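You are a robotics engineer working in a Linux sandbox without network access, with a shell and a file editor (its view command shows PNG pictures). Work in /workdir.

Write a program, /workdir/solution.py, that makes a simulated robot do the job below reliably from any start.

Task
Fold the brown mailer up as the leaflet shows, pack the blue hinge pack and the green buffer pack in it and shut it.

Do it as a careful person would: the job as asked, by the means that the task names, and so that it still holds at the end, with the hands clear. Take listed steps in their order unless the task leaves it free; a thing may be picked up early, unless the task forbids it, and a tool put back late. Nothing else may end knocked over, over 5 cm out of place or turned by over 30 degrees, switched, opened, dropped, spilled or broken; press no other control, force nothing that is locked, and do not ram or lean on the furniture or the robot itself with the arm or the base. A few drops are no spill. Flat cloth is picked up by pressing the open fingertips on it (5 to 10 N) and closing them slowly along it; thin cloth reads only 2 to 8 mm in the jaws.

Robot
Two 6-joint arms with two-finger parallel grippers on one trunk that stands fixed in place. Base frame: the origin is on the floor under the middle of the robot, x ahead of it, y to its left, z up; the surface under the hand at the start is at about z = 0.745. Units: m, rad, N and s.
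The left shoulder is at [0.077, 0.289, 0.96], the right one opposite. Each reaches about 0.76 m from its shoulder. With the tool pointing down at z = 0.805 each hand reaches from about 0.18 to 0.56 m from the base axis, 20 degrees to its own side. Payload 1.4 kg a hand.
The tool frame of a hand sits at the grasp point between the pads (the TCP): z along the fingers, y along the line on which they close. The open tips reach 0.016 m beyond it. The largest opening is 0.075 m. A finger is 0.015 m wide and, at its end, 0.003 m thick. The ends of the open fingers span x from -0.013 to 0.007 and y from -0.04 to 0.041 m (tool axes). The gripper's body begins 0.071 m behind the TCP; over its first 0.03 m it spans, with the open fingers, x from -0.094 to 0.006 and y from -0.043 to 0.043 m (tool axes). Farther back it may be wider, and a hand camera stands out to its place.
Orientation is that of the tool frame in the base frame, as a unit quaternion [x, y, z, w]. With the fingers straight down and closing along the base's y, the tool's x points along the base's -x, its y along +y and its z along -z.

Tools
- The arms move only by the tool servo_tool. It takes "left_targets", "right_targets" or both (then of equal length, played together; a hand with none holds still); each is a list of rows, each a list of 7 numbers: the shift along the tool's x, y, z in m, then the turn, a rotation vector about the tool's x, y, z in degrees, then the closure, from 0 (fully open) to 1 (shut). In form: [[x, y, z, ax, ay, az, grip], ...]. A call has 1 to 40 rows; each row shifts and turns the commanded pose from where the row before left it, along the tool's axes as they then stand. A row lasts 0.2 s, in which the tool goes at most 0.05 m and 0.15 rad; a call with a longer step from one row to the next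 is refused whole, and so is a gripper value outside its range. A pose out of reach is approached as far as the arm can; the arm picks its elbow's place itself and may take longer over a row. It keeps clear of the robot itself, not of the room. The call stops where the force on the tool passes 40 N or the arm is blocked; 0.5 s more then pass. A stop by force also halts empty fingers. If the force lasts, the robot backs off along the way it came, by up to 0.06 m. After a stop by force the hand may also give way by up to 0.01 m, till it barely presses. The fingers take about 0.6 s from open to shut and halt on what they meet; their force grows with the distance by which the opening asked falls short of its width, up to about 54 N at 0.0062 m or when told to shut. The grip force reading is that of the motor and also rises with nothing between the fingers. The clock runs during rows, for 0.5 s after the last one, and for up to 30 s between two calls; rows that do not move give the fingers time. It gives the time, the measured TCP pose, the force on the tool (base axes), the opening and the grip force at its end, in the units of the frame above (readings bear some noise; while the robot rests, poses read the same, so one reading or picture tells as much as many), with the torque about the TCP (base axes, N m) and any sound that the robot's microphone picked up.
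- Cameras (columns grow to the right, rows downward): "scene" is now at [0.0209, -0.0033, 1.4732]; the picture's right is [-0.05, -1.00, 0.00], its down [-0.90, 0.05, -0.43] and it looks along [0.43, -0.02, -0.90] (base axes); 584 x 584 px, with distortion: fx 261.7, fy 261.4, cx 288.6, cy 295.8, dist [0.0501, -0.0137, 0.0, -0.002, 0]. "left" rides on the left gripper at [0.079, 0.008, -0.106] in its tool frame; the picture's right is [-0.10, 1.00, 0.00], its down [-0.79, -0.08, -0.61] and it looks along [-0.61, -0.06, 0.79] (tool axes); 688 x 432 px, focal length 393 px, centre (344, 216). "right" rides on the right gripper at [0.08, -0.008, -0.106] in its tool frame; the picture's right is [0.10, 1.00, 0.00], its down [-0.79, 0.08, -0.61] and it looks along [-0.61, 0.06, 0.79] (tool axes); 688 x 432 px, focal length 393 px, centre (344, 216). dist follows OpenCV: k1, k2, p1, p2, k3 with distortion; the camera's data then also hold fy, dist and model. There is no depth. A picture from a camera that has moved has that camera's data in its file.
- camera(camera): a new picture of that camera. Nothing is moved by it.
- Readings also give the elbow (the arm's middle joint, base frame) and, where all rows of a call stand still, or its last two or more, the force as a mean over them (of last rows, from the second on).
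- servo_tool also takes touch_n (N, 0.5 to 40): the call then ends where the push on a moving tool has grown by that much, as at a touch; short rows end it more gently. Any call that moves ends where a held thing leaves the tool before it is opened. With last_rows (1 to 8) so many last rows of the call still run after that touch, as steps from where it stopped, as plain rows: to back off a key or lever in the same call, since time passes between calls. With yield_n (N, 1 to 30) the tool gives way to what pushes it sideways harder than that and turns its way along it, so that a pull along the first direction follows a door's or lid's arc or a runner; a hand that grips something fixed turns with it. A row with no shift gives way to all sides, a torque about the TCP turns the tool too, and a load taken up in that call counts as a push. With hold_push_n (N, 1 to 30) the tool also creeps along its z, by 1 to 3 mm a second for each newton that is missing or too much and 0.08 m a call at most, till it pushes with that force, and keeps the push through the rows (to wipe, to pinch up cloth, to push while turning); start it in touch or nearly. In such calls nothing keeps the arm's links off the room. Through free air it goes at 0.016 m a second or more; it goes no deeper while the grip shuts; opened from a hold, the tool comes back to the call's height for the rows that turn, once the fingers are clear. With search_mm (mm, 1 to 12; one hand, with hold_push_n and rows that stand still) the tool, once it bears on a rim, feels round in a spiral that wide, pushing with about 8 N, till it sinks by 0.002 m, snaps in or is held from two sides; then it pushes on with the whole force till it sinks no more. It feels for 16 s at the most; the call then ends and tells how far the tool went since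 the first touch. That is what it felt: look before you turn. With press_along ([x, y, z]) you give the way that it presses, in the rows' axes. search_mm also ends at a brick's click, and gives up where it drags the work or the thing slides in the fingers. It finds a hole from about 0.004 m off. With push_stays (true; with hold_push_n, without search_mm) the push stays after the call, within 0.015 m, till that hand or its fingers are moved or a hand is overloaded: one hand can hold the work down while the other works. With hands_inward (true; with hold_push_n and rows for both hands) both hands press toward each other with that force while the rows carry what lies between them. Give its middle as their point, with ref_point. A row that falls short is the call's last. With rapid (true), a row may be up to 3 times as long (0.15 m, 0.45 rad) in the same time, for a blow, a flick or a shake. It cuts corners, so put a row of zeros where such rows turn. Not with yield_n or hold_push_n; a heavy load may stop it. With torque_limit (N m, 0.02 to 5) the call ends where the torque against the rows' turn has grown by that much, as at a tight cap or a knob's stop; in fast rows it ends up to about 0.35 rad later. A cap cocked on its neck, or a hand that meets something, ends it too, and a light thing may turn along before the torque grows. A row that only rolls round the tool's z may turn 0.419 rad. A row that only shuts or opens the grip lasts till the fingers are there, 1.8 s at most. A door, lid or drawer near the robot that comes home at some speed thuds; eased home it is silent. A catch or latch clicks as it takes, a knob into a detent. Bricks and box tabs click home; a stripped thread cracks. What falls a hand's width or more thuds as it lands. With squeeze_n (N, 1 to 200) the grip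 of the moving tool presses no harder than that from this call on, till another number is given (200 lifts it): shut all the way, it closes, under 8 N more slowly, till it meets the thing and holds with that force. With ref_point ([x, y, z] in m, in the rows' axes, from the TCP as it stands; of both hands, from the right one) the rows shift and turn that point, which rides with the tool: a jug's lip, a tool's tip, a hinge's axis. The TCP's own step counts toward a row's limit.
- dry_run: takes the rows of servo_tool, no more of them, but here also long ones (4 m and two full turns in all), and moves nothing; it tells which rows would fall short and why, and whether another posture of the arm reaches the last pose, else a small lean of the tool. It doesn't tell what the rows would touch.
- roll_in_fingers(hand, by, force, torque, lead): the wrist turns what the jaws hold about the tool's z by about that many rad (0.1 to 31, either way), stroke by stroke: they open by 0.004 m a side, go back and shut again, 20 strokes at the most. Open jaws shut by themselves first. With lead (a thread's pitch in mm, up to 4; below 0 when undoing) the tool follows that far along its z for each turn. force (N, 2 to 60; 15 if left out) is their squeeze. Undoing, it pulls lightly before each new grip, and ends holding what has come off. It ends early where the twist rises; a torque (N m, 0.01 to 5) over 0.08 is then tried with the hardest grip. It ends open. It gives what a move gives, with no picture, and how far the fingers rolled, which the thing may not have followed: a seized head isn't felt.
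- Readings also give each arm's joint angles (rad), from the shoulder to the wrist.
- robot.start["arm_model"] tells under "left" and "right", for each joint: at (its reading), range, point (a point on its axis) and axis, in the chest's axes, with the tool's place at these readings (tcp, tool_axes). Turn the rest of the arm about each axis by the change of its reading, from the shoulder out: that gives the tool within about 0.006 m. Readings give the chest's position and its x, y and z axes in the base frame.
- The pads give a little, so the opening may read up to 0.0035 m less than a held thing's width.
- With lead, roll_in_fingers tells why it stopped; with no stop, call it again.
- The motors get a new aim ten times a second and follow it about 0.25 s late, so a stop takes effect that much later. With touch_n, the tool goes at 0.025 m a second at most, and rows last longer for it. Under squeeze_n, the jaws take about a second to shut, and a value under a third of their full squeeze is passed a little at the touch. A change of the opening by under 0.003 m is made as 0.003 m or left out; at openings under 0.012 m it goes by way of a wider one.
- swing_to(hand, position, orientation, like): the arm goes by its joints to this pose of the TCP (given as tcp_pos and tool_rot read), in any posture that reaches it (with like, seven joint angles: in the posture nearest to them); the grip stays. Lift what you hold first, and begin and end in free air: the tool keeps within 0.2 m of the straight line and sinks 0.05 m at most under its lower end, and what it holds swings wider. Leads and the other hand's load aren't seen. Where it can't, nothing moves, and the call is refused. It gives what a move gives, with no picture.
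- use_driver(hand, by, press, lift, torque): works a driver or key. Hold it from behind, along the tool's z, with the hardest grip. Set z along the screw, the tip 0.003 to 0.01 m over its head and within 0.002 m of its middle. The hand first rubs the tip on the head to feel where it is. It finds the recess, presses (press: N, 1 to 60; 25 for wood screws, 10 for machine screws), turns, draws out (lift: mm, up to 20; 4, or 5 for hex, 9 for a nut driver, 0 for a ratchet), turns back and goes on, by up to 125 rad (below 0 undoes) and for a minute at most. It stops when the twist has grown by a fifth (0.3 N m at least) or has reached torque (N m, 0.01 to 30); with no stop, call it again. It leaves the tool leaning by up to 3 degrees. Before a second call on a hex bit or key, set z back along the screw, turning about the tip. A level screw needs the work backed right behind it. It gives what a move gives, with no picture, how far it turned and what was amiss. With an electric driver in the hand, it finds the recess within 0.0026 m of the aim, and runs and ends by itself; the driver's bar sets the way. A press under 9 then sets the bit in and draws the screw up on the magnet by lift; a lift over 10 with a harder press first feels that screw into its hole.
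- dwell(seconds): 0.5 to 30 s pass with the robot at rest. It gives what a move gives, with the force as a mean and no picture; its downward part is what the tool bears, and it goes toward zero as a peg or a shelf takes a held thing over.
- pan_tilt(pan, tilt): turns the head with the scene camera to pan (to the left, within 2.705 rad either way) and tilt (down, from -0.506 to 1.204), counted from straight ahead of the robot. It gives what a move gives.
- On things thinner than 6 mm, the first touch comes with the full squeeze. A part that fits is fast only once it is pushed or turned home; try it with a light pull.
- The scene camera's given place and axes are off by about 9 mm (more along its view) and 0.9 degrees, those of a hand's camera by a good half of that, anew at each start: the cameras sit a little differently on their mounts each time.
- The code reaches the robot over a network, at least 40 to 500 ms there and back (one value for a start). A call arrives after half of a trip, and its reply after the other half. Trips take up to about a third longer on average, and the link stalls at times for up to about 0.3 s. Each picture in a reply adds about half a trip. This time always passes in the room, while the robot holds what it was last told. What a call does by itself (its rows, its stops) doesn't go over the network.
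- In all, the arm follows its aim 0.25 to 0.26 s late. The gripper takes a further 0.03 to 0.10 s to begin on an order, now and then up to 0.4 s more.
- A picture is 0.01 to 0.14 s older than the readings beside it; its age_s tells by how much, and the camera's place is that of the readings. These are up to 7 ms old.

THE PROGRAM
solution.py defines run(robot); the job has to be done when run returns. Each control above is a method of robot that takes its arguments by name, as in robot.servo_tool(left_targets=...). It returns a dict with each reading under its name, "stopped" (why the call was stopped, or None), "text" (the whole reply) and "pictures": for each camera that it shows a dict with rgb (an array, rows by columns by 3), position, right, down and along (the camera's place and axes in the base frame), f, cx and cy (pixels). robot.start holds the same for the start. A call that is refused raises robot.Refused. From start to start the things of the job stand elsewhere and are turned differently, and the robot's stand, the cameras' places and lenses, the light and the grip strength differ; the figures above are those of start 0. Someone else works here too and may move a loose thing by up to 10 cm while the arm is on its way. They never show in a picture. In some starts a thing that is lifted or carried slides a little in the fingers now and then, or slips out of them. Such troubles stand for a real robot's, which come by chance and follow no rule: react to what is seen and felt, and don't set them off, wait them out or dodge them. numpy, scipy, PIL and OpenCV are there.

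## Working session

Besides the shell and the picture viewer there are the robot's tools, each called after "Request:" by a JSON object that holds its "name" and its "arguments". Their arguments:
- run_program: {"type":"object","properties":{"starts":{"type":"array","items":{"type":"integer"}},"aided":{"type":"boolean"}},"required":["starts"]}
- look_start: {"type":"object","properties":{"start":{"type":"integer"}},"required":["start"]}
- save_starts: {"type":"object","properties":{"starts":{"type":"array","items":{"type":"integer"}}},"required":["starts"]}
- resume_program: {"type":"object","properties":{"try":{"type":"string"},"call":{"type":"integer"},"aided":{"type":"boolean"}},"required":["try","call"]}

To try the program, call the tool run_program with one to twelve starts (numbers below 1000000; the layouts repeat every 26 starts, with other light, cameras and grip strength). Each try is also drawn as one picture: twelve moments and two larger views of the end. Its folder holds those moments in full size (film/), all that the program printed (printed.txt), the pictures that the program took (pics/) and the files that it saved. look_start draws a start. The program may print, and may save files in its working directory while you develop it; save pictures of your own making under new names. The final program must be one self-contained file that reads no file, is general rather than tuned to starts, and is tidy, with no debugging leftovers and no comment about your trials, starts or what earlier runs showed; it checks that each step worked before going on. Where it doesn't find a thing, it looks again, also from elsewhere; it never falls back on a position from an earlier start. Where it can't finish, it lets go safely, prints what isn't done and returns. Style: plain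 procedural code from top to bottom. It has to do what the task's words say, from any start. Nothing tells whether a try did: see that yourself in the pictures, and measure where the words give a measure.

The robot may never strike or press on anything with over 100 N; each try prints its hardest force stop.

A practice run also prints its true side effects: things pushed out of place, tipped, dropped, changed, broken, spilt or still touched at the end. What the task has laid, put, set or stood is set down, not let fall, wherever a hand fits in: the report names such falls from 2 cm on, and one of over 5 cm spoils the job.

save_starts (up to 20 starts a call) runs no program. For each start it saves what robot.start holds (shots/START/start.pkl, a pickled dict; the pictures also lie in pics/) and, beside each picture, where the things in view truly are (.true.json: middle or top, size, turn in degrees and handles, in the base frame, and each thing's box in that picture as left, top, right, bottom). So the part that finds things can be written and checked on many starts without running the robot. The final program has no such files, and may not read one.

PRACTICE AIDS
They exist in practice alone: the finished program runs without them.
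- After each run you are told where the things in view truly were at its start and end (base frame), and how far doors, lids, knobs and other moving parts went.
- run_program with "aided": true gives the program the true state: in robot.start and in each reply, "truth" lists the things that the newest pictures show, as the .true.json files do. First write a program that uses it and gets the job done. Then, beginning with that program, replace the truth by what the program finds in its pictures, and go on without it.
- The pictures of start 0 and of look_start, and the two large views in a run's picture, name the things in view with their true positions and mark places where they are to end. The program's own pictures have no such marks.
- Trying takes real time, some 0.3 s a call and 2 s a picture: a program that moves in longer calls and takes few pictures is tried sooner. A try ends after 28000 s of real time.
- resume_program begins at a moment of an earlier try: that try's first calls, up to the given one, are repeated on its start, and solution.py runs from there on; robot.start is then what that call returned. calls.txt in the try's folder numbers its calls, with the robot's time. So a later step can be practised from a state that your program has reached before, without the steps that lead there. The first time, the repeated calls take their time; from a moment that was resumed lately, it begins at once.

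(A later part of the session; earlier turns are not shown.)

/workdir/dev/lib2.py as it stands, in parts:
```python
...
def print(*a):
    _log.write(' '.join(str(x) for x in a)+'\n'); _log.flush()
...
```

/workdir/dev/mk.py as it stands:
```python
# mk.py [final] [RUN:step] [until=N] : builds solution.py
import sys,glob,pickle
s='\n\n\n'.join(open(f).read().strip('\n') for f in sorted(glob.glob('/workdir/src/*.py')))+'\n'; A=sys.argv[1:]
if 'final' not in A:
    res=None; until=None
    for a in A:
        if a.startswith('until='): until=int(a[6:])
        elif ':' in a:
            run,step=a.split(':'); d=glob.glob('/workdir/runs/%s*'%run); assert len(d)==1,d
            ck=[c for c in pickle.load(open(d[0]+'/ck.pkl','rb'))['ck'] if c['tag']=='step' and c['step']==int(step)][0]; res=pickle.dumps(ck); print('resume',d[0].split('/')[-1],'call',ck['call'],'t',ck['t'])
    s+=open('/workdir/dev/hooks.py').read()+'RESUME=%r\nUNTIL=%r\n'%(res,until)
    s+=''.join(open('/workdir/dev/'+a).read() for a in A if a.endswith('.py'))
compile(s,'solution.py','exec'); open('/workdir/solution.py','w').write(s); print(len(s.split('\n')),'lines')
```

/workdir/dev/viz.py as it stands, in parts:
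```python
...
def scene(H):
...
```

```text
truly, at the start (base frame, m): brown mailer middle [0.375, 0.025, 0.746], turned -90.0 degrees; blue hinge pack middle [0.356, 0.391, 0.755], turned -23.0 degrees; brown mailer inside top [0.379, 0.025, 0.748], turned -90.0 degrees; green buffer pack middle [0.392, -0.323, 0.754], turned -87.0 degrees; brown mailer right front ear middle [0.276, -0.11, 0.746], turned to -0.0 degrees (shut 90.0, open 0.0); brown mailer right outer wall middle [0.375, -0.117, 0.746], turned to 0.0 degrees (shut 90.0, open 0.0); brown mailer right wall top middle [0.375, -0.155, 0.746], turned to 0.0 degrees (shut 90.0, open 0.0); brown mailer right inner wall middle [0.375, -0.192, 0.746], turned to 0.0 degrees (shut 90.0, open 0.0); brown mailer left front ear middle [0.276, 0.16, 0.746], turned to -0.0 degrees (shut 90.0, open 0.0); brown mailer front wall middle [0.275, 0.025, 0.746], turned to 0.0 degrees (shut 90.0, open 0.0); brown mailer left outer wall middle [0.375, 0.167, 0.746], turned to 0.0 degrees (shut 90.0, open 0.0); brown mailer left wall top middle [0.375, 0.205, 0.746], turned to 0.0 degrees (shut 90.0, open 0.0); brown mailer right back ear middle [0.474, -0.11, 0.746], turned to 0.0 degrees (shut 90.0, open 0.0); brown mailer left inner wall middle [0.375, 0.242, 0.746], turned to 0.0 degrees (shut 90.0, open 0.0); brown mailer back wall middle [0.476, 0.025, 0.746], turned to -0.0 degrees (shut 90.0, open 0.0); brown mailer left back ear middle [0.474, 0.16, 0.746], turned to 0.0 degrees (shut 90.0, open 0.0)
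truly, at the end (base frame, m): brown mailer right wall top middle [0.421, -0.107, 0.815], turned to 87.2 degrees (shut 90.0, open 0.0); brown mailer left wall top middle [0.412, 0.103, 0.815], turned to 89.3 degrees (shut 90.0, open 0.0); brown mailer right outer wall middle [0.421, -0.111, 0.781], turned to 89.6 degrees (shut 90.0, open 0.0); brown mailer right inner wall middle [0.421, -0.104, 0.781], turned to 92.2 degrees (shut 90.0, open 0.0); brown mailer right lid wing middle [0.421, -0.098, 0.787], turned to 92.6 degrees (shut 90.0, open 0.0); brown mailer left outer wall middle [0.412, 0.106, 0.781], turned to 89.6 degrees (shut 90.0, open 0.0); brown mailer left inner wall middle [0.413, 0.099, 0.781], turned to 90.1 degrees (shut 90.0, open 0.0); brown mailer left lid wing middle [0.413, 0.094, 0.787], turned to 92.0 degrees (shut 90.0, open 0.0); brown mailer front wall middle [0.35, -0.005, 0.78], turned to 89.2 degrees (shut 90.0, open 0.0); brown mailer lid middle [0.417, -0.002, 0.812], turned to 90.9 degrees (shut 90.0, open 0.0)
truly, parts that move: brown mailer right front ear turns from 90 (shut) to 0 (open) degrees: -0 at the start, -3.7 to 122.9 on the way, 89.6 at the end; brown mailer right outer wall turns from 90 (shut) to 0 (open) degrees: 0 at the start, 0 to 95.1 on the way, 89.6 at the end; brown mailer right wall top turns from 90 (shut) to 0 (open) degrees: 0 at the start, -0.2 to 90.2 on the way, 87.2 at the end; brown mailer right inner wall turns from 90 (shut) to 0 (open) degrees: 0 at the start, 0 to 108.3 on the way, 92.2 at the end; brown mailer left front ear turns from 90 (shut) to 0 (open) degrees: -0 at the start, -3.7 to 152.7 on the way, 89.6 at the end; brown mailer front wall turns from 90 (shut) to 0 (open) degrees: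 0 at the start, 0 to 137.2 on the way, 89.2 at the end; brown mailer left outer wall turns from 90 (shut) to 0 (open) degrees: 0 at the start, 0 to 90.4 on the way, 89.6 at the end; brown mailer left wall top turns from 90 (shut) to 0 (open) degrees: 0 at the start, 0 to 94.4 on the way, 89.3 at the end

start 246: the program ran to its end; ended at 1160 s after 458 calls; force stops 0; side effects: none; picture: runs/097_start246/film.png
truly, at the start (base frame, m): brown mailer middle [0.325, 0.125, 0.746], turned -90.0 degrees; blue hinge pack middle [0.307, 0.475, 0.755], turned 52.0 degrees; brown mailer inside top [0.329, 0.125, 0.748], turned -90.0 degrees; green buffer pack middle [0.338, -0.23, 0.754], turned -95.0 degrees; brown mailer left outer wall middle [0.325, 0.267, 0.746], turned to 0.0 degrees (shut 90.0, open 0.0); brown mailer left wall top middle [0.325, 0.305, 0.746], turned to 0.0 degrees (shut 90.0, open 0.0); brown mailer left front ear middle [0.226, 0.26, 0.746], turned to -0.0 degrees (shut 90.0, open 0.0); brown mailer left inner wall middle [0.325, 0.342, 0.746], turned to 0.0 degrees (shut 90.0, open 0.0); brown mailer left back ear middle [0.424, 0.26, 0.746], turned to 0.0 degrees (shut 90.0, open 0.0); brown mailer front wall middle [0.225, 0.125, 0.746], turned to 0.0 degrees (shut 90.0, open 0.0); brown mailer back wall middle [0.426, 0.125, 0.746], turned to -0.0 degrees (shut 90.0, open 0.0); brown mailer left lid wing middle [0.526, 0.248, 0.746], turned to 0.0 degrees (shut 90.0, open 0.0); brown mailer lid middle [0.524, 0.125, 0.746], turned to 0.0 degrees (shut 90.0, open 0.0); brown mailer right outer wall middle [0.325, -0.017, 0.746], turned to 0.0 degrees (shut 90.0, open 0.0); brown mailer right front ear middle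 [0.226, -0.01, 0.746], turned to -0.0 degrees (shut 90.0, open 0.0); brown mailer right inner wall middle [0.325, -0.092, 0.746], turned to 0.0 degrees (shut 90.0, open 0.0)
truly, at the end (base frame, m): brown mailer left wall top middle [0.409, 0.109, 0.814], turned to 90.7 degrees (shut 90.0, open 0.0); brown mailer right wall top middle [0.416, -0.102, 0.815], turned to 88.4 degrees (shut 90.0, open 0.0); brown mailer left outer wall middle [0.409, 0.112, 0.781], turned to 89.6 degrees (shut 90.0, open 0.0); brown mailer right outer wall middle [0.416, -0.105, 0.781], turned to 89.6 degrees (shut 90.0, open 0.0); brown mailer left inner wall middle [0.409, 0.105, 0.781], turned to 88.7 degrees (shut 90.0, open 0.0); brown mailer left lid wing middle [0.409, 0.099, 0.787], turned to 92.8 degrees (shut 90.0, open 0.0); brown mailer right inner wall middle [0.416, -0.098, 0.781], turned to 91.0 degrees (shut 90.0, open 0.0); brown mailer right lid wing middle [0.416, -0.091, 0.787], turned to 94.3 degrees (shut 90.0, open 0.0); brown mailer front wall middle [0.345, 0.001, 0.78], turned to 89.2 degrees (shut 90.0, open 0.0); brown mailer lid middle [0.413, 0.004, 0.812], turned to 90.9 degrees (shut 90.0, open 0.0)
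truly, parts that move: brown mailer left outer wall turns from 90 (shut) to 0 (open) degrees: 0 at the start, 0 to 90.4 on the way, 89.6 at the end; brown mailer left wall top turns from 90 (shut) to 0 (open) degrees: 0 at the start, 0 to 96.6 on the way, 90.7 at the end; brown mailer left front ear turns from 90 (shut) to 0 (open) degrees: -0 at the start, -4.4 to 154.7 on the way, 89.6 at the end; brown mailer left inner wall turns from 90 (shut) to 0 (open) degrees: 0 at the start, 0 to 109.8 on the way, 88.7 at the end; brown mailer left back ear turns from 90 (shut) to 0 (open) degrees: 0 at the start, -1.1 to 156.2 on the way, 89.6 at the end; brown mailer front wall turns from 90 (shut) to 0 (open) degrees: 0 at the start, 0 to 137.8 on the way, 89.2 at the end; brown mailer back wall turns from 90 (shut) to 0 (open) degrees: -0 at the start, -0 to 142.7 on the way, 91.1 at the end; brown mailer left lid wing turns from 90 (shut) to 0 (open) degrees: 0 at the start, 0 to 156 on the way, 92.8 at the end

start 247: the program ran to its end; ended at 1192 s after 465 calls; force stops 0; side effects: none; picture: runs/097_start247/film.png
truly, at the start (base frame, m): brown mailer middle [0.425, 0.125, 0.746], turned -90.0 degrees; blue hinge pack middle [0.457, 0.447, 0.755], turned -93.0 degrees; brown mailer inside top [0.429, 0.125, 0.748], turned -90.0 degrees; green buffer pack middle [0.494, -0.211, 0.754], turned -84.0 degrees; brown mailer right front ear middle [0.326, -0.01, 0.746], turned to -0.0 degrees (shut 90.0, open 0.0); brown mailer right wall top middle [0.425, -0.055, 0.746], turned to 0.0 degrees (shut 90.0, open 0.0); brown mailer right inner wall middle [0.425, -0.092, 0.746], turned to 0.0 degrees (shut 90.0, open 0.0); brown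 mailer right outer wall middle [0.425, -0.017, 0.746], turned to 0.0 degrees (shut 90.0, open 0.0); brown mailer front wall middle [0.325, 0.125, 0.746], turned to 0.0 degrees (shut 90.0, open 0.0); brown mailer right back ear middle [0.524, -0.01, 0.746], turned to 0.0 degrees (shut 90.0, open 0.0); brown mailer left inner wall middle [0.425, 0.342, 0.746], turned to 0.0 degrees (shut 90.0, open 0.0); brown mailer left front ear middle [0.326, 0.26, 0.746], turned to -0.0 degrees (shut 90.0, open 0.0); brown mailer back wall middle [0.526, 0.125, 0.746], turned to -0.0 degrees (shut 90.0, open 0.0); brown mailer left wall top middle [0.425, 0.305, 0.746], turned to 0.0 degrees (shut 90.0, open 0.0); brown mailer left outer wall middle [0.425, 0.267, 0.746], turned to 0.0 degrees (shut 90.0, open 0.0); brown mailer right lid wing middle [0.626, 0.002, 0.746], turned to 0.0 degrees (shut 90.0, open 0.0)
truly, at the end (base frame, m): brown mailer right wall top middle [0.411, -0.098, 0.815], turned to 87.8 degrees (shut 90.0, open 0.0); brown mailer left wall top middle [0.396, 0.112, 0.815], turned to 88.7 degrees (shut 90.0, open 0.0); brown mailer right outer wall middle [0.411, -0.101, 0.781], turned to 89.6 degrees (shut 90.0, open 0.0); brown mailer right inner wall middle [0.41, -0.094, 0.781], turned to 91.6 degrees (shut 90.0, open 0.0); brown mailer right lid wing middle [0.41, -0.088, 0.787], turned to 92.9 degrees (shut 90.0, open 0.0); brown mailer left outer wall middle [0.395, 0.116, 0.781], turned to 89.6 degrees (shut 90.0, open 0.0); brown mailer left inner wall middle [0.396, 0.108, 0.781], turned to 90.7 degrees (shut 90.0, open 0.0); brown mailer left lid wing middle [0.396, 0.103, 0.787], turned to 92.4 degrees (shut 90.0, open 0.0); brown mailer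 front wall middle [0.336, 0.003, 0.78], turned to 89.2 degrees (shut 90.0, open 0.0); brown mailer lid middle [0.403, 0.007, 0.812], turned to 90.9 degrees (shut 90.0, open 0.0)
truly, parts that move: brown mailer right front ear turns from 90 (shut) to 0 (open) degrees: -0 at the start, -4.1 to 122.1 on the way, 89.6 at the end; brown mailer right wall top turns from 90 (shut) to 0 (open) degrees: 0 at the start, -0.2 to 90.6 on the way, 87.8 at the end; brown mailer right inner wall turns from 90 (shut) to 0 (open) degrees: 0 at the start, 0 to 110.3 on the way, 91.6 at the end; brown mailer right outer wall turns from 90 (shut) to 0 (open) degrees: 0 at the start, -0.1 to 94.4 on the way, 89.6 at the end; brown mailer front wall turns from 90 (shut) to 0 (open) degrees: 0 at the start, 0 to 137.5 on the way, 89.2 at the end; brown mailer right back ear turns from 90 (shut) to 0 (open) degrees: 0 at the start, -15.2 to 129.9 on the way, 89.6 at the end; brown mailer left inner wall turns from 90 (shut) to 0 (open) degrees: 0 at the start, 0 to 110.5 on the way, 90.7 at the end; brown mailer left front ear turns from 90 (shut) to 0 (open) degrees: -0 at the start, -4.1 to 154.1 on the way, 89.6 at the end

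start 248: the program ran to its end; ended at 1341 s after 469 calls; force stops 0; side effects: none; picture: runs/097_start248/film.png
truly, at the start (base frame, m): brown mailer middle [0.375, 0.125, 0.746], turned -90.0 degrees; blue hinge pack middle [0.38, 0.464, 0.755], turned -99.0 degrees; brown mailer inside top [0.379, 0.125, 0.748], turned -90.0 degrees; green buffer pack middle [0.441, -0.23, 0.754], turned -80.0 degrees; brown mailer right front ear middle [0.276, -0.01, 0.746], turned to -0.0 degrees (shut 90.0, open 0.0); brown mailer right wall top middle [0.375, -0.055, 0.746], turned to 0.0 degrees (shut 90.0, open 0.0); brown mailer right outer wall middle [0.375, -0.017, 0.746], turned to 0.0 degrees (shut 90.0, open 0.0); brown mailer right inner wall middle [0.375, -0.092, 0.746], turned to 0.0 degrees (shut 90.0, open 0.0); brown mailer front wall middle [0.275, 0.125, 0.746], turned to 0.0 degrees (shut 90.0, open 0.0); brown mailer left front ear middle [0.276, 0.26, 0.746], turned to -0.0 degrees (shut 90.0, open 0.0); brown mailer right back ear middle [0.474, -0.01, 0.746], turned to 0.0 degrees (shut 90.0, open 0.0); brown mailer left outer wall middle [0.375, 0.267, 0.746], turned to 0.0 degrees (shut 90.0, open 0.0); brown mailer left wall top middle [0.375, 0.305, 0.746], turned to 0.0 degrees (shut 90.0, open 0.0); brown mailer left inner wall middle [0.375, 0.342, 0.746], turned to 0.0 degrees (shut 90.0, open 0.0); brown mailer left back ear middle [0.474, 0.26, 0.746], turned to 0.0 degrees (shut 90.0, open 0.0); brown mailer back wall middle [0.476, 0.125, 0.746], turned to -0.0 degrees (shut 90.0, open 0.0)
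truly, at the end (base frame, m): brown mailer right wall top middle [0.425, -0.104, 0.815], turned to 85.1 degrees (shut 90.0, open 0.0); brown mailer left wall top middle [0.417, 0.107, 0.814], turned to 90.9 degrees (shut 90.0, open 0.0); brown mailer right outer wall middle [0.425, -0.107, 0.781], turned to 89.6 degrees (shut 90.0, open 0.0); brown mailer right inner wall middle [0.425, -0.1, 0.782], turned to 94.2 degrees (shut 90.0, open 0.0); brown mailer right lid wing middle [0.425, -0.094, 0.787], turned to 93.7 degrees (shut 90.0, open 0.0); brown mailer left outer wall middle [0.417, 0.11, 0.781], turned to 89.6 degrees (shut 90.0, open 0.0); brown mailer left inner wall middle [0.417, 0.103, 0.781], turned to 88.5 degrees (shut 90.0, open 0.0); brown mailer left lid wing middle [0.418, 0.097, 0.787], turned to 92.3 degrees (shut 90.0, open 0.0); brown mailer front wall middle [0.354, -0.001, 0.78], turned to 89.2 degrees (shut 90.0, open 0.0); brown mailer lid middle [0.421, 0.001, 0.812], turned to 90.9 degrees (shut 90.0, open 0.0)
truly, parts that move: brown mailer right front ear turns from 90 (shut) to 0 (open) degrees: -0 at the start, -3.3 to 118.5 on the way, 89.6 at the end; brown mailer right wall top turns from 90 (shut) to 0 (open) degrees: 0 at the start, -0.2 to 88.7 on the way, 85.1 at the end; brown mailer right outer wall turns from 90 (shut) to 0 (open) degrees: 0 at the start, -0.2 to 94.7 on the way, 89.6 at the end; brown mailer right inner wall turns from 90 (shut) to 0 (open) degrees: 0 at the start, 0 to 111.3 on the way, 94.2 at the end; brown mailer front wall turns from 90 (shut) to 0 (open) degrees: 0 at the start, 0 to 136.9 on the way, 89.2 at the end; brown mailer left front ear turns from 90 (shut) to 0 (open) degrees: -0 at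 the start, -3.3 to 155.3 on the way, 89.6 at the end; brown mailer right back ear turns from 90 (shut) to 0 (open) degrees: 0 at the start, -15.3 to 130.5 on the way, 89.6 at the end; brown mailer left outer wall turns from 90 (shut) to 0 (open) degrees: 0 at the start, -0.1 to 90.4 on the way, 89.6 at the end

start 249: the program ran to its end; ended at 1204 s after 441 calls; force stops 0; side effects: none; picture: runs/097_start249/film.png
truly, at the start (base frame, m): brown mailer middle [0.375, -0.025, 0.746], turned -90.0 degrees; blue hinge pack middle [0.433, 0.336, 0.755], turned 71.0 degrees; brown mailer inside top [0.379, -0.025, 0.748], turned -90.0 degrees; green buffer pack middle [0.415, -0.382, 0.754], turned -94.0 degrees; brown mailer left front ear middle [0.276, 0.11, 0.746], turned to -0.0 degrees (shut 90.0, open 0.0); brown mailer left outer wall middle [0.375, 0.117, 0.746], turned to 0.0 degrees (shut 90.0, open 0.0); brown mailer left wall top middle [0.375, 0.155, 0.746], turned to 0.0 degrees (shut 90.0, open 0.0); brown mailer right front ear middle [0.276, -0.16, 0.746], turned to -0.0 degrees (shut 90.0, open 0.0); brown mailer left inner wall middle [0.375, 0.192, 0.746], turned to 0.0 degrees (shut 90.0, open 0.0); brown mailer right outer wall middle [0.375, -0.167, 0.746], turned to 0.0 degrees (shut 90.0, open 0.0); brown mailer right wall top middle [0.375, -0.205, 0.746], turned to 0.0 degrees (shut 90.0, open 0.0); brown mailer front wall middle [0.275, -0.025, 0.746], turned to 0.0 degrees (shut 90.0, open 0.0); brown mailer right inner wall middle [0.375, -0.242, 0.746], turned to 0.0 degrees (shut 90.0, open 0.0); brown mailer left back ear middle [0.474, 0.11, 0.746], turned to 0.0 degrees (shut 90.0, open 0.0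); brown mailer right back ear middle [0.474, -0.16, 0.746], turned to 0.0 degrees (shut 90.0, open 0.0); brown mailer back wall middle [0.476, -0.025, 0.746], turned to -0.0 degrees (shut 90.0, open 0.0)
truly, at the end (base frame, m): brown mailer left wall top middle [0.413, 0.104, 0.815], turned to 87.1 degrees (shut 90.0, open 0.0); brown mailer right wall top middle [0.414, -0.107, 0.815], turned to 89.7 degrees (shut 90.0, open 0.0); brown mailer left outer wall middle [0.413, 0.107, 0.781], turned to 89.6 degrees (shut 90.0, open 0.0); brown mailer right outer wall middle [0.414, -0.11, 0.781], turned to 89.6 degrees (shut 90.0, open 0.0); brown mailer left inner wall middle [0.413, 0.1, 0.781], turned to 92.3 degrees (shut 90.0, open 0.0); brown mailer left lid wing middle [0.413, 0.094, 0.787], turned to 93.8 degrees (shut 90.0, open 0.0); brown mailer right inner wall middle [0.414, -0.103, 0.781], turned to 89.7 degrees (shut 90.0, open 0.0); brown mailer right lid wing middle [0.414, -0.097, 0.787], turned to 92.4 degrees (shut 90.0, open 0.0); brown mailer front wall middle [0.346, -0.002, 0.78], turned to 89.2 degrees (shut 90.0, open 0.0); brown mailer lid middle [0.414, -0.002, 0.812], turned to 90.9 degrees (shut 90.0, open 0.0)
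truly, parts that move: brown mailer left front ear turns from 90 (shut) to 0 (open) degrees: -0 at the start, -2.8 to 125.5 on the way, 89.6 at the end; brown mailer left outer wall turns from 90 (shut) to 0 (open) degrees: 0 at the start, -0.2 to 95.1 on the way, 89.6 at the end; brown mailer left wall top turns from 90 (shut) to 0 (open) degrees: 0 at the start, -0.2 to 90.1 on the way, 87.1 at the end; brown mailer right front ear turns from 90 (shut) to 0 (open) degrees: -0 at the start, -2.8 to 153.6 on the way, 89.6 at the end; brown mailer left inner wall turns from 90 (shut) to 0 (open) degrees: 0 at the start, 0 to 112.7 on the way, 92.3 at the end; brown mailer right outer wall turns from 90 (shut) to 0 (open) degrees: 0 at the start, 0 to 90.4 on the way, 89.6 at the end; brown mailer right wall top turns from 90 (shut) to 0 (open) degrees: 0 at the start, 0 to 98 on the way, 89.7 at the end; brown mailer front wall turns from 90 (shut) to 0 (open) degrees: 0 at the start, 0 to 136.6 on the way, 89.2 at the end

start 250: the program ran to its end; ended at 1138 s after 439 calls; force stops 0; side effects: none; picture: runs/097_start250/film.png
truly, at the start (base frame, m): brown mailer middle [0.375, 0.075, 0.746], turned -90.0 degrees; blue hinge pack middle [0.38, 0.419, 0.755], turned -84.0 degrees; brown mailer inside top [0.379, 0.075, 0.748], turned -90.0 degrees; green buffer pack middle [0.415, -0.283, 0.754], turned -57.0 degrees; brown mailer left front ear middle [0.276, 0.21, 0.746], turned to -0.0 degrees (shut 90.0, open 0.0); brown mailer left outer wall middle [0.375, 0.217, 0.746], turned to 0.0 degrees (shut 90.0, open 0.0); brown mailer left wall top middle [0.375, 0.255, 0.746], turned to 0.0 degrees (shut 90.0, open 0.0);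 brown mailer left inner wall middle [0.375, 0.292, 0.746], turned to 0.0 degrees (shut 90.0, open 0.0); brown mailer left back ear middle [0.474, 0.21, 0.746], turned to 0.0 degrees (shut 90.0, open 0.0); brown mailer front wall middle [0.275, 0.075, 0.746], turned to 0.0 degrees (shut 90.0, open 0.0); brown mailer right front ear middle [0.276, -0.06, 0.746], turned to -0.0 degrees (shut 90.0, open 0.0); brown mailer right outer wall middle [0.375, -0.067, 0.746], turned to 0.0 degrees (shut 90.0, open 0.0); brown mailer right wall top middle [0.375, -0.105, 0.746], turned to 0.0 degrees (shut 90.0, open 0.0); brown mailer right inner wall middle [0.375, -0.142, 0.746], turned to 0.0 degrees (shut 90.0, open 0.0); brown mailer back wall middle [0.476, 0.075, 0.746], turned to -0.0 degrees (shut 90.0, open 0.0); brown mailer left lid wing middle [0.576, 0.198, 0.746], turned to 0.0 degrees (shut 90.0, open 0.0)
truly, at the end (base frame, m): brown mailer right wall top middle [0.412, -0.098, 0.815], turned to 87.3 degrees (shut 90.0, open 0.0); brown mailer left wall top middle [0.4, 0.112, 0.815], turned to 89.7 degrees (shut 90.0, open 0.0); brown mailer right outer wall middle [0.413, -0.102, 0.781], turned to 89.6 degrees (shut 90.0, open 0.0); brown mailer left outer wall middle [0.4, 0.115, 0.781], turned to 89.6 degrees (shut 90.0, open 0.0); brown mailer right inner wall middle [0.412, -0.095, 0.781], turned to 92.1 degrees (shut 90.0, open 0.0); brown mailer right lid wing middle [0.412, -0.089, 0.787], turned to 92.6 degrees (shut 90.0, open 0.0); brown mailer left inner wall middle [0.4, 0.108, 0.781], turned to 89.7 degrees (shut 90.0, open 0.0); brown mailer left lid wing middle [0.401, 0.102, 0.787], turned to 92.8 degrees (shut 90.0, open 0.0); brown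 mailer front wall middle [0.339, 0.003, 0.78], turned to 89.2 degrees (shut 90.0, open 0.0); brown mailer lid middle [0.406, 0.007, 0.812], turned to 90.9 degrees (shut 90.0, open 0.0)
truly, parts that move: brown mailer left front ear turns from 90 (shut) to 0 (open) degrees: -0 at the start, -2.8 to 154.6 on the way, 89.6 at the end; brown mailer left outer wall turns from 90 (shut) to 0 (open) degrees: 0 at the start, 0 to 90.4 on the way, 89.6 at the end; brown mailer left wall top turns from 90 (shut) to 0 (open) degrees: 0 at the start, 0 to 94.3 on the way, 89.7 at the end; brown mailer left inner wall turns from 90 (shut) to 0 (open) degrees: 0 at the start, 0 to 109.3 on the way, 89.7 at the end; brown mailer left back ear turns from 90 (shut) to 0 (open) degrees: 0 at the start, -0.9 to 154.9 on the way, 89.6 at the end; brown mailer front wall turns from 90 (shut) to 0 (open) degrees: 0 at the start, 0 to 136.6 on the way, 89.2 at the end; brown mailer right front ear turns from 90 (shut) to 0 (open) degrees: -0 at the start, -2.8 to 123.9 on the way, 89.6 at the end; brown mailer right outer wall turns from 90 (shut) to 0 (open) degrees: 0 at the start, -0.1 to 94.9 on the way, 89.6 at the end

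start 251: the program ran to its end; ended at 1229 s after 446 calls; force stops 0; side effects: none; picture: runs/097_start251/film.png
truly, at the start (base frame, m): brown mailer middle [0.425, 0.025, 0.746], turned -90.0 degrees; blue hinge pack middle [0.436, 0.375, 0.755], turned -176.0 degrees; brown mailer inside top [0.429, 0.025, 0.748], turned -90.0 degrees; green buffer pack middle [0.492, -0.32, 0.754], turned -96.0 degrees; brown mailer right front ear middle [0.326, -0.11, 0.746], turned to -0.0 degrees (shut 90.0, open 0.0); brown mailer right outer wall middle [0.425, -0.117, 0.746], turned to 0.0 degrees (shut 90.0, open 0.0); brown mailer front wall middle [0.325, 0.025, 0.746], turned to 0.0 degrees (shut 90.0, open 0.0); brown mailer right wall top middle [0.425, -0.155, 0.746], turned to 0.0 degrees (shut 90.0, open 0.0); brown mailer left front ear middle [0.326, 0.16, 0.746], turned to -0.0 degrees (shut 90.0, open 0.0); brown mailer right inner wall middle [0.425, -0.192, 0.746], turned to 0.0 degrees (shut 90.0, open 0.0); brown mailer left outer wall middle [0.425, 0.167, 0.746], turned to 0.0 degrees (shut 90.0, open 0.0); brown mailer left wall top middle [0.425, 0.205, 0.746], turned to 0.0 degrees (shut 90.0, open 0.0); brown mailer right back ear middle [0.524, -0.11, 0.746], turned to 0.0 degrees (shut 90.0, open 0.0); brown mailer left inner wall middle [0.425, 0.242, 0.746], turned to 0.0 degrees (shut 90.0, open 0.0); brown mailer back wall middle [0.526, 0.025, 0.746], turned to -0.0 degrees (shut 90.0, open 0.0); brown mailer left back ear middle [0.524, 0.16, 0.746], turned to 0.0 degrees (shut 90.0, open 0.0)
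truly, at the end (base frame, m): brown mailer left wall top middle [0.4, 0.113, 0.815], turned to 89.7 degrees (shut 90.0, open 0.0); brown mailer right wall top middle [0.416, -0.097, 0.815], turned to 85.9 degrees (shut 90.0, open 0.0); brown mailer left outer wall middle [0.4, 0.116, 0.781], turned to 89.6 degrees (shut 90.0, open 0.0); brown mailer right outer wall middle [0.417, -0.1, 0.781], turned to 89.6 degrees (shut 90.0, open 0.0); brown mailer left inner wall middle [0.4, 0.109, 0.781], turned to 89.7 degrees (shut 90.0, open 0.0); brown mailer right inner wall middle [0.416, -0.093, 0.781], turned to 93.5 degrees (shut 90.0, open 0.0); brown mailer left lid wing middle [0.401, 0.103, 0.787], turned to 93.2 degrees (shut 90.0, open 0.0); brown mailer right lid wing middle [0.416, -0.087, 0.787], turned to 92.5 degrees (shut 90.0, open 0.0); brown mailer front wall middle [0.341, 0.003, 0.78], turned to 89.2 degrees (shut 90.0, open 0.0); brown mailer lid middle [0.408, 0.008, 0.812], turned to 90.9 degrees (shut 90.0, open 0.0)
truly, parts that move: brown mailer right front ear turns from 90 (shut) to 0 (open) degrees: -0 at the start, -2.9 to 123.2 on the way, 89.6 at the end; brown mailer right outer wall turns from 90 (shut) to 0 (open) degrees: 0 at the start, 0 to 95 on the way, 89.6 at the end; brown mailer front wall turns from 90 (shut) to 0 (open) degrees: 0 at the start, 0 to 136.7 on the way, 89.2 at the end; brown mailer right wall top turns from 90 (shut) to 0 (open) degrees: 0 at the start, -0.2 to 89.9 on the way, 85.9 at the end; brown mailer left front ear turns from 90 (shut) to 0 (open) degrees: -0 at the start, -2.9 to 155.1 on the way, 89.6 at the end; brown mailer right inner wall turns from 90 (shut) to 0 (open) degrees: 0 at the start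, 0 to 112.8 on the way, 93.5 at the end; brown mailer left outer wall turns from 90 (shut) to 0 (open) degrees: 0 at the start, 0 to 90.4 on the way, 89.6 at the end; brown mailer left wall top turns from 90 (shut) to 0 (open) degrees: 0 at the start, 0 to 94.3 on the way, 89.7 at the end

start 252: the program ran to its end; ended at 1189 s after 441 calls; force stops 1, the hardest at 40 N; side effects: none; picture: runs/097_start252/film.png
truly, at the start (base frame, m): brown mailer middle [0.375, 0.075, 0.746], turned -90.0 degrees; blue hinge pack middle [0.37, 0.433, 0.755], turned -120.0 degrees; brown mailer inside top [0.379, 0.075, 0.748], turned -90.0 degrees; green buffer pack middle [0.399, -0.286, 0.754], turned -96.0 degrees; brown mailer right front ear middle [0.276, -0.06, 0.746], turned to -0.0 degrees (shut 90.0, open 0.0); brown mailer right wall top middle [0.375, -0.105, 0.746], turned to 0.0 degrees (shut 90.0, open 0.0); brown mailer right outer wall middle [0.375, -0.067, 0.746], turned to 0.0 degrees (shut 90.0, open 0.0); brown mailer right inner wall middle [0.375, -0.142, 0.746], turned to 0.0 degrees (shut 90.0, open 0.0); brown mailer right back ear middle [0.474, -0.06, 0.746], turned to 0.0 degrees (shut 90.0, open 0.0); brown mailer front wall middle [0.275, 0.075, 0.746], turned to 0.0 degrees (shut 90.0, open 0.0); brown mailer left front ear middle [0.276, 0.21, 0.746], turned to -0.0 degrees (shut 90.0, open 0.0); brown mailer left wall top middle [0.375, 0.255, 0.746], turned to 0.0 degrees (shut 90.0, open 0.0); brown mailer left inner wall middle [0.375, 0.292, 0.746], turned to 0.0 degrees (shut 90.0, open 0.0); brown mailer left outer wall middle [0.375, 0.217, 0.746], turned to 0.0 degrees (shut 90.0, open 0.0);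 brown mailer back wall middle [0.476, 0.075, 0.746], turned to -0.0 degrees (shut 90.0, open 0.0); brown mailer left back ear middle [0.474, 0.21, 0.746], turned to 0.0 degrees (shut 90.0, open 0.0)
truly, at the end (base frame, m): brown mailer right wall top middle [0.404, -0.116, 0.815], turned to 85.3 degrees (shut 90.0, open 0.0); brown mailer left wall top middle [0.406, 0.094, 0.814], turned to 90.8 degrees (shut 90.0, open 0.0); brown mailer right outer wall middle [0.404, -0.12, 0.781], turned to 89.6 degrees (shut 90.0, open 0.0); brown mailer left outer wall middle [0.406, 0.097, 0.781], turned to 89.6 degrees (shut 90.0, open 0.0); brown mailer right inner wall middle [0.404, -0.113, 0.782], turned to 94.0 degrees (shut 90.0, open 0.0); brown mailer right lid wing middle [0.404, -0.106, 0.787], turned to 94.1 degrees (shut 90.0, open 0.0); brown mailer left inner wall middle [0.406, 0.09, 0.781], turned to 88.5 degrees (shut 90.0, open 0.0); brown mailer left lid wing middle [0.406, 0.085, 0.787], turned to 92.0 degrees (shut 90.0, open 0.0); brown mailer front wall middle [0.338, -0.011, 0.78], turned to 89.2 degrees (shut 90.0, open 0.0); brown mailer lid middle [0.405, -0.011, 0.812], turned to 90.9 degrees (shut 90.0, open 0.0)
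truly, parts that move: brown mailer right front ear turns from 90 (shut) to 0 (open) degrees: -0 at the start, -3.3 to 121.3 on the way, 89.6 at the end; brown mailer right wall top turns from 90 (shut) to 0 (open) degrees: 0 at the start, -0.2 to 89 on the way, 85.3 at the end; brown mailer right outer wall turns from 90 (shut) to 0 (open) degrees: 0 at the start, -0.1 to 94.8 on the way, 89.6 at the end; brown mailer right inner wall turns from 90 (shut) to 0 (open) degrees: 0 at the start, 0 to 114.4 on the way, 94 at the end; brown mailer right back ear turns from 90 (shut) to 0 (open) degrees: 0 at the start, -15.4 to 128.6 on the way, 89.6 at the end; brown mailer front wall turns from 90 (shut) to 0 (open) degrees: 0 at the start, 0 to 136.9 on the way, 89.2 at the end; brown mailer left front ear turns from 90 (shut) to 0 (open) degrees: -0 at the start, -3.3 to 154 on the way, 89.6 at the end; brown mailer left wall top turns from 90 (shut) to 0 (open) degrees: 0 at the start, 0 to 98.1 on the way, 90.8 at the end

start 253: the program ran to its end; ended at 1194 s after 452 calls; force stops 0; side effects: none; picture: runs/097_start253/film.png
truly, at the start (base frame, m): brown mailer middle [0.325, 0.025, 0.746], turned -90.0 degrees; blue hinge pack middle [0.331, 0.387, 0.755], turned 91.0 degrees; brown mailer inside top [0.329, 0.025, 0.748], turned -90.0 degrees; green buffer pack middle [0.36, -0.304, 0.754], turned -89.0 degrees; brown mailer right outer wall middle [0.325, -0.117, 0.746], turned to 0.0 degrees (shut 90.0, open 0.0); brown mailer right wall top middle [0.325, -0.155, 0.746], turned to 0.0 degrees (shut 90.0, open 0.0); brown mailer left outer wall middle [0.325, 0.167, 0.746], turned to 0.0 degrees (shut 90.0, open 0.0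); brown mailer left wall top middle [0.325, 0.205, 0.746], turned to 0.0 degrees (shut 90.0, open 0.0); brown mailer left back ear middle [0.424, 0.16, 0.746], turned to 0.0 degrees (shut 90.0, open 0.0); brown mailer right inner wall middle [0.325, -0.192, 0.746], turned to 0.0 degrees (shut 90.0, open 0.0); brown mailer left inner wall middle [0.325, 0.242, 0.746], turned to 0.0 degrees (shut 90.0, open 0.0); brown mailer right front ear middle [0.226, -0.11, 0.746], turned to -0.0 degrees (shut 90.0, open 0.0); brown mailer right back ear middle [0.424, -0.11, 0.746], turned to 0.0 degrees (shut 90.0, open 0.0); brown mailer left front ear middle [0.226, 0.16, 0.746], turned to -0.0 degrees (shut 90.0, open 0.0); brown mailer back wall middle [0.426, 0.025, 0.746], turned to -0.0 degrees (shut 90.0, open 0.0); brown mailer left lid wing middle [0.526, 0.148, 0.746], turned to 0.0 degrees (shut 90.0, open 0.0)
truly, at the end (base frame, m): brown mailer left wall top middle [0.421, 0.099, 0.815], turned to 89.6 degrees (shut 90.0, open 0.0); brown mailer right wall top middle [0.424, -0.111, 0.815], turned to 86.4 degrees (shut 90.0, open 0.0); brown mailer right front ear middle [0.387, -0.111, 0.78], turned to 89.6 degrees (shut 90.0, open 0.0); brown mailer left outer wall middle [0.421, 0.103, 0.781], turned to 89.6 degrees (shut 90.0, open 0.0); brown mailer right outer wall middle [0.424, -0.114, 0.781], turned to 89.6 degrees (shut 90.0, open 0.0); brown mailer left inner wall middle [0.421, 0.096, 0.781], turned to 89.8 degrees (shut 90.0, open 0.0); brown mailer left lid wing middle [0.421, 0.09, 0.787], turned to 92.0 degrees (shut 90.0, open 0.0); brown mailer right inner wall middle [0.424, -0.107, 0.781], turned to 93.0 degrees (shut 90.0, open 0.0);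 brown mailer right lid wing middle [0.424, -0.102, 0.787], turned to 91.7 degrees (shut 90.0, open 0.0); brown mailer front wall middle [0.355, -0.007, 0.78], turned to 89.2 degrees (shut 90.0, open 0.0); brown mailer lid middle [0.423, -0.006, 0.812], turned to 90.9 degrees (shut 90.0, open 0.0)
truly, parts that move: brown mailer right outer wall turns from 90 (shut) to 0 (open) degrees: 0 at the start, 0 to 94.7 on the way, 89.6 at the end; brown mailer right wall top turns from 90 (shut) to 0 (open) degrees: 0 at the start, -0.3 to 89.5 on the way, 86.4 at the end; brown mailer left outer wall turns from 90 (shut) to 0 (open) degrees: 0 at the start, 0 to 90.4 on the way, 89.6 at the end; brown mailer left wall top turns from 90 (shut) to 0 (open) degrees: 0 at the start, 0 to 96.1 on the way, 89.6 at the end; brown mailer left back ear turns from 90 (shut) to 0 (open) degrees: 0 at the start, -1 to 156.6 on the way, 89.6 at the end; brown mailer right inner wall turns from 90 (shut) to 0 (open) degrees: 0 at the start, 0 to 112.4 on the way, 93 at the end; brown mailer left inner wall turns from 90 (shut) to 0 (open) degrees: 0 at the start, 0 to 111.1 on the way, 89.8 at the end; brown mailer right front ear turns from 90 (shut) to 0 (open) degrees: -0 at the start, -3 to 124.3 on the way, 89.6 at the end
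```

```bash
cd /workdir; cat > /tmp/t.py <<'E'
import glob,cv2,numpy as np
I=[]
for d in sorted(glob.glob('runs/097*')):
    fs=sorted(glob.glob(d+'/pics/*scene.png')); row=[]
    for f in (fs[-4],fs[-1]):
        im=cv2.imread(f)[130:320,195:385]; im=cv2.resize(im,(250,250),interpolation=cv2.INTER_CUBIC)
        cv2.putText(im,d[-3:]+' '+f.split('/')[-1][:3],(4,16),0,.5,(0,255,255),1); row.append(im)
    I.append(np.hstack(row))
cv2.imwrite('/tmp/m.png',np.vstack([np.hstack(I[i:i+3]) for i in range(0,12,3)]))
E
python3 /tmp/t.py; head -5 runs/097_start242/calls.txt; for d in runs/097*; do echo "$d printed:$(wc -c < $d/printed.txt) $(grep -i -E 'stop|thud|left the' $d/calls.txt | cut -c1-160 | tr '\n' ';')"; done; ls runs/097_start242
```

```text
1 0.9 s swing_to
2 1.9 s swing_to
3 5.5 s servo_tool
4 6.5 s swing_to
5 9.8 s servo_tool
runs/097_start242 printed:0 
runs/097_start243 printed:0 
runs/097_start244 printed:0 
runs/097_start245 printed:0 
runs/097_start246 printed:0 
runs/097_start247 printed:0 
runs/097_start248 printed:0 
runs/097_start249 printed:0 
runs/097_start250 printed:0 
runs/097_start251 printed:0 
runs/097_start252 printed:0 
runs/097_start253 printed:0 
calls.txt
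film
film.png
pics
printed.txt
solution.py
```

View /tmp/m.png

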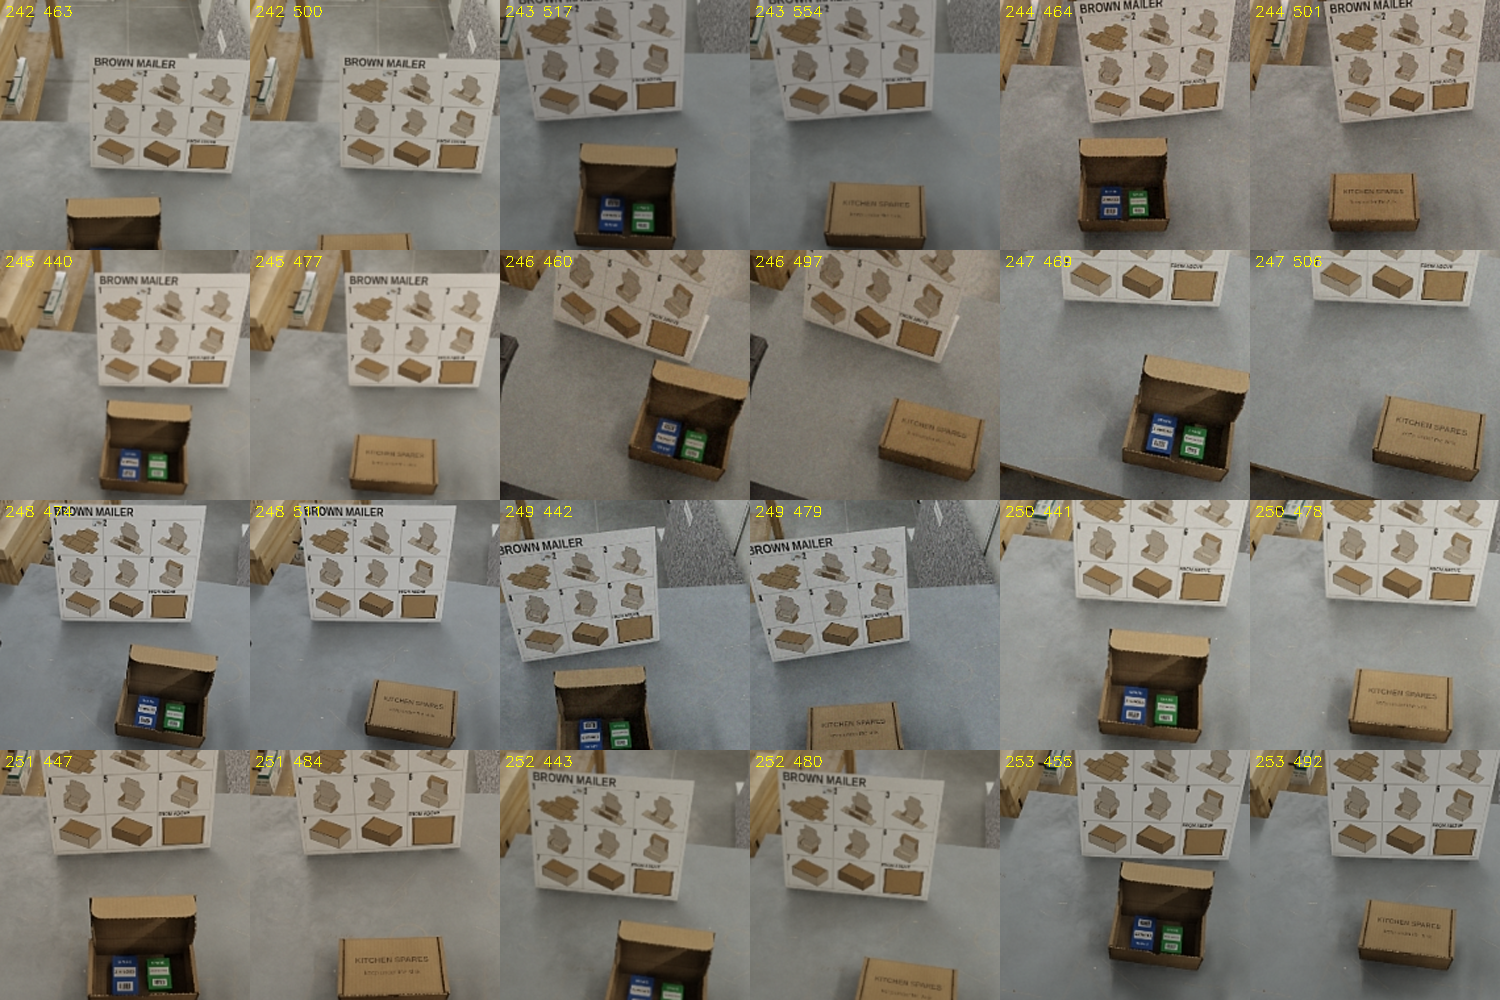

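View /workdir/runs/097_start253/film.png

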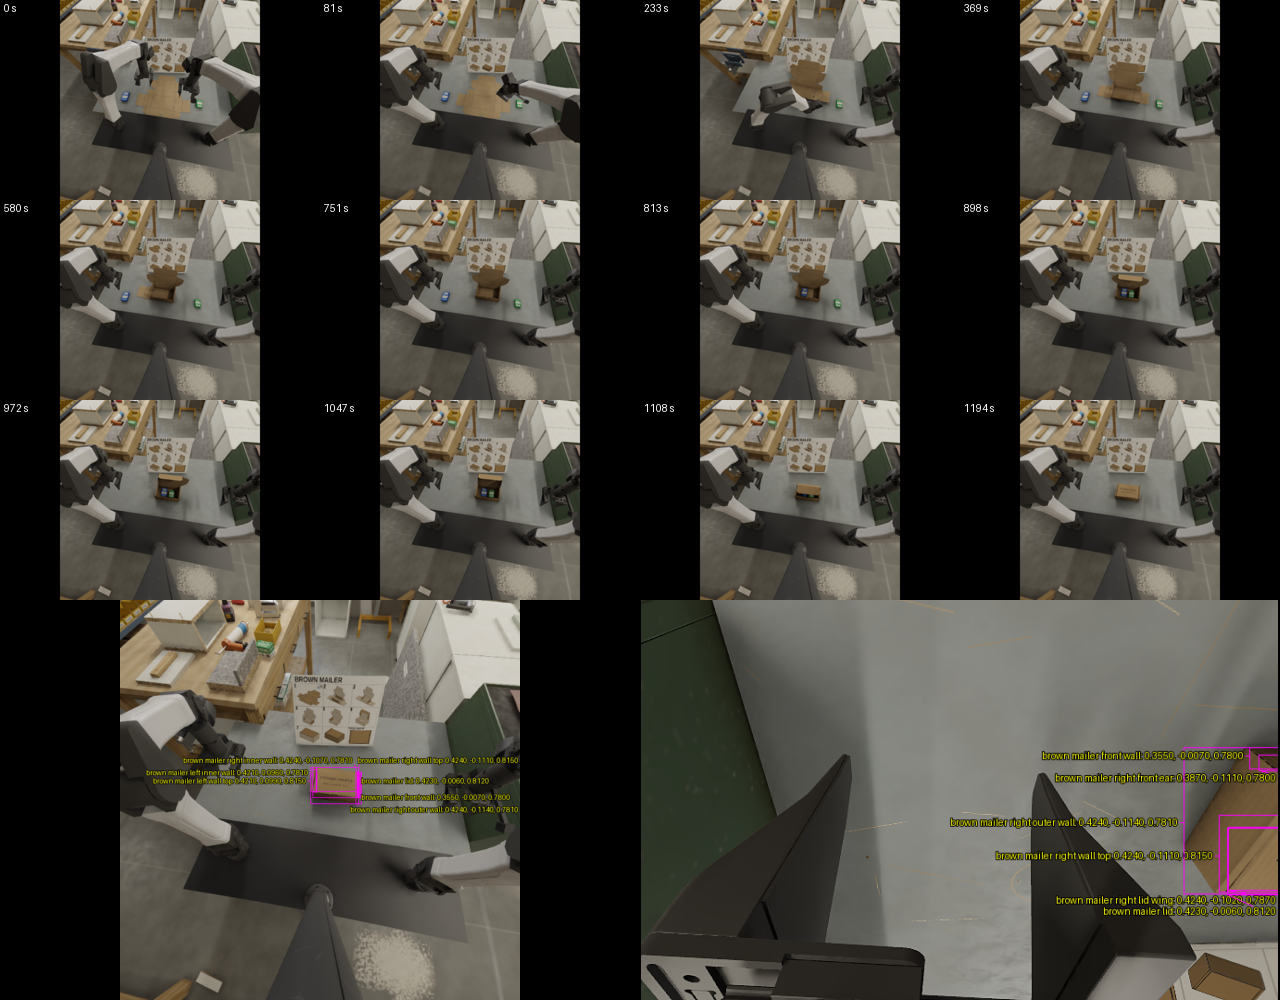

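```bash
cd /workdir; cat > /tmp/t.py <<'E'
import glob,cv2,numpy as np
I=[]
for s in (242,252):
    fs=sorted(glob.glob('runs/097_start%d/pics/*scene.png'%s))
    for f in (fs[-4],fs[-1]):
        im=cv2.imread(f)[230:390,200:360]; im=cv2.resize(im,(250,250),interpolation=cv2.INTER_CUBIC)
        cv2.putText(im,'%d '%s+f.split('/')[-1][:3],(4,16),0,.5,(0,255,255),1); I.append(im)
cv2.imwrite('/tmp/m.png',np.hstack(I))
for d in sorted(glob.glob('runs/097*')):
    fs=[f.split('/')[-1][:-4] for f in sorted(glob.glob(d+'/pics/*.png'))]
    n=[(int(f[:3]),f[4]) for f in fs if int(f[:3])>60]
    print(d[-3:],len(n),' '.join('%d%s'%(b[0]-a[0],b[1] if b[1]!='s' else '') for a,b in zip(n,n[1:])))
E
python3 /tmp/t.py
```

```text
242 55 3r 4 3 10 25 27 1 14 1 20 2l 3 20 2r 3 61 7 1 1 10 52 7 1 1 1 2l 4l 2l 8 1 1 2r 12 1 2r 4r 2r 8 1 19 1 1 23 1 1 23 1 1 1 13 2l 3 19 2l
243 51 4 3 10 33 27 1 14 1 20 2l 3 20 2r 3 61 7 1 1 10 116 7 1 1 1 2l 4l 2l 8 1 1 2r 4r 2r 8 1 19 1 1 23 1 1 23 1 1 1 13 2l 3 19 2l
244 56 5 5 9 25 27 1 14 1 20 2l 3 20 2r 3 57 7 1 1 10 52 7 1 1 1 2l 4l 2l 11 1 2l 4l 2l 8 1 1 2r 4r 2r 8 1 19 1 1 23 1 1 23 1 1 1 13 2l 3 19 2l
245 51 4 1 9 25 27 1 15 1 21 2l 3 20 2r 3 48 7 1 1 10 61 7 1 1 1 2l 4l 2l 8 1 1 2r 4r 2r 8 1 19 1 1 23 1 1 23 1 1 1 13 2l 3 19 2l
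246 55 4 5 9 33 27 1 14 1 21 2l 3 20 2r 3 48 7 1 1 10 52 7 1 1 1 2l 4l 5l 4l 2l 8 1 1 2r 4r 5r 4r 2r 8 1 19 1 1 23 1 1 23 1 1 1 13 2l 3 19 2l
247 53 4 5 10 9 32 27 1 14 1 21 2l 3 20 2r 3 48 7 1 1 10 56 7 1 1 1 2l 4l 2l 8 1 1 14 2r 4r 2r 8 1 19 1 1 23 1 1 23 1 1 1 13 2l 3 19 2l
248 53 3r 4 3 9 9 32 26 1 14 1 20 2l 3 20 2r 3 65 7 1 1 10 60 7 1 1 1 2l 4l 2l 8 1 1 2r 4r 2r 8 1 19 1 1 23 1 1 23 1 1 1 13 2l 3 19 2l
249 51 4 5 9 25 27 1 14 1 20 2l 3 20 2r 3 48 7 1 1 10 61 7 1 1 1 2l 4l 2l 8 1 1 2r 4r 2r 8 1 19 1 1 23 1 1 23 1 1 1 13 2l 3 19 2l
250 51 4 3 9 25 27 1 14 1 21 2l 3 20 2r 3 57 7 1 1 10 52 7 1 1 1 2l 4l 2l 8 1 1 2r 4r 2r 8 1 19 1 1 23 1 1 23 1 1 1 13 2l 3 19 2l
251 54 4 3 10 25 27 1 14 1 20 2l 3 20 2r 3 48 7 1 1 10 52 7 1 1 1 2l 4l 2l 8 1 1 2r 12 1 2r 4r 2r 8 1 19 1 1 23 1 1 23 1 1 1 13 2l 3 19 2l
252 51 4 5 9 25 27 1 14 1 21 2l 3 20 2r 3 52 7 1 1 10 56 7 1 1 1 2l 4l 2l 8 1 1 2r 4r 2r 8 1 19 1 1 23 1 1 23 1 1 1 13 2l 3 19 2l
253 53 4 3 9 25 27 1 14 1 21 2l 3 20 2r 3 52 7 1 1 10 61 7 1 1 1 2l 4l 5l 4l 2l 9 1 1 2r 4r 2r 8 1 19 1 1 23 1 1 23 1 1 1 13 2l 3 19 2l
```

View /tmp/m.png

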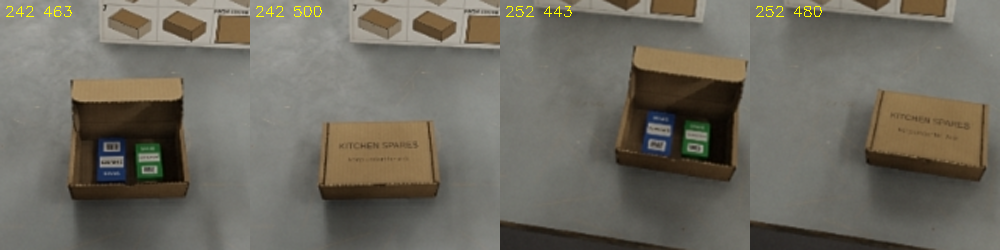

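```bash
cd /workdir; python3 dev/mk.py
```

```text
1760 lines
```

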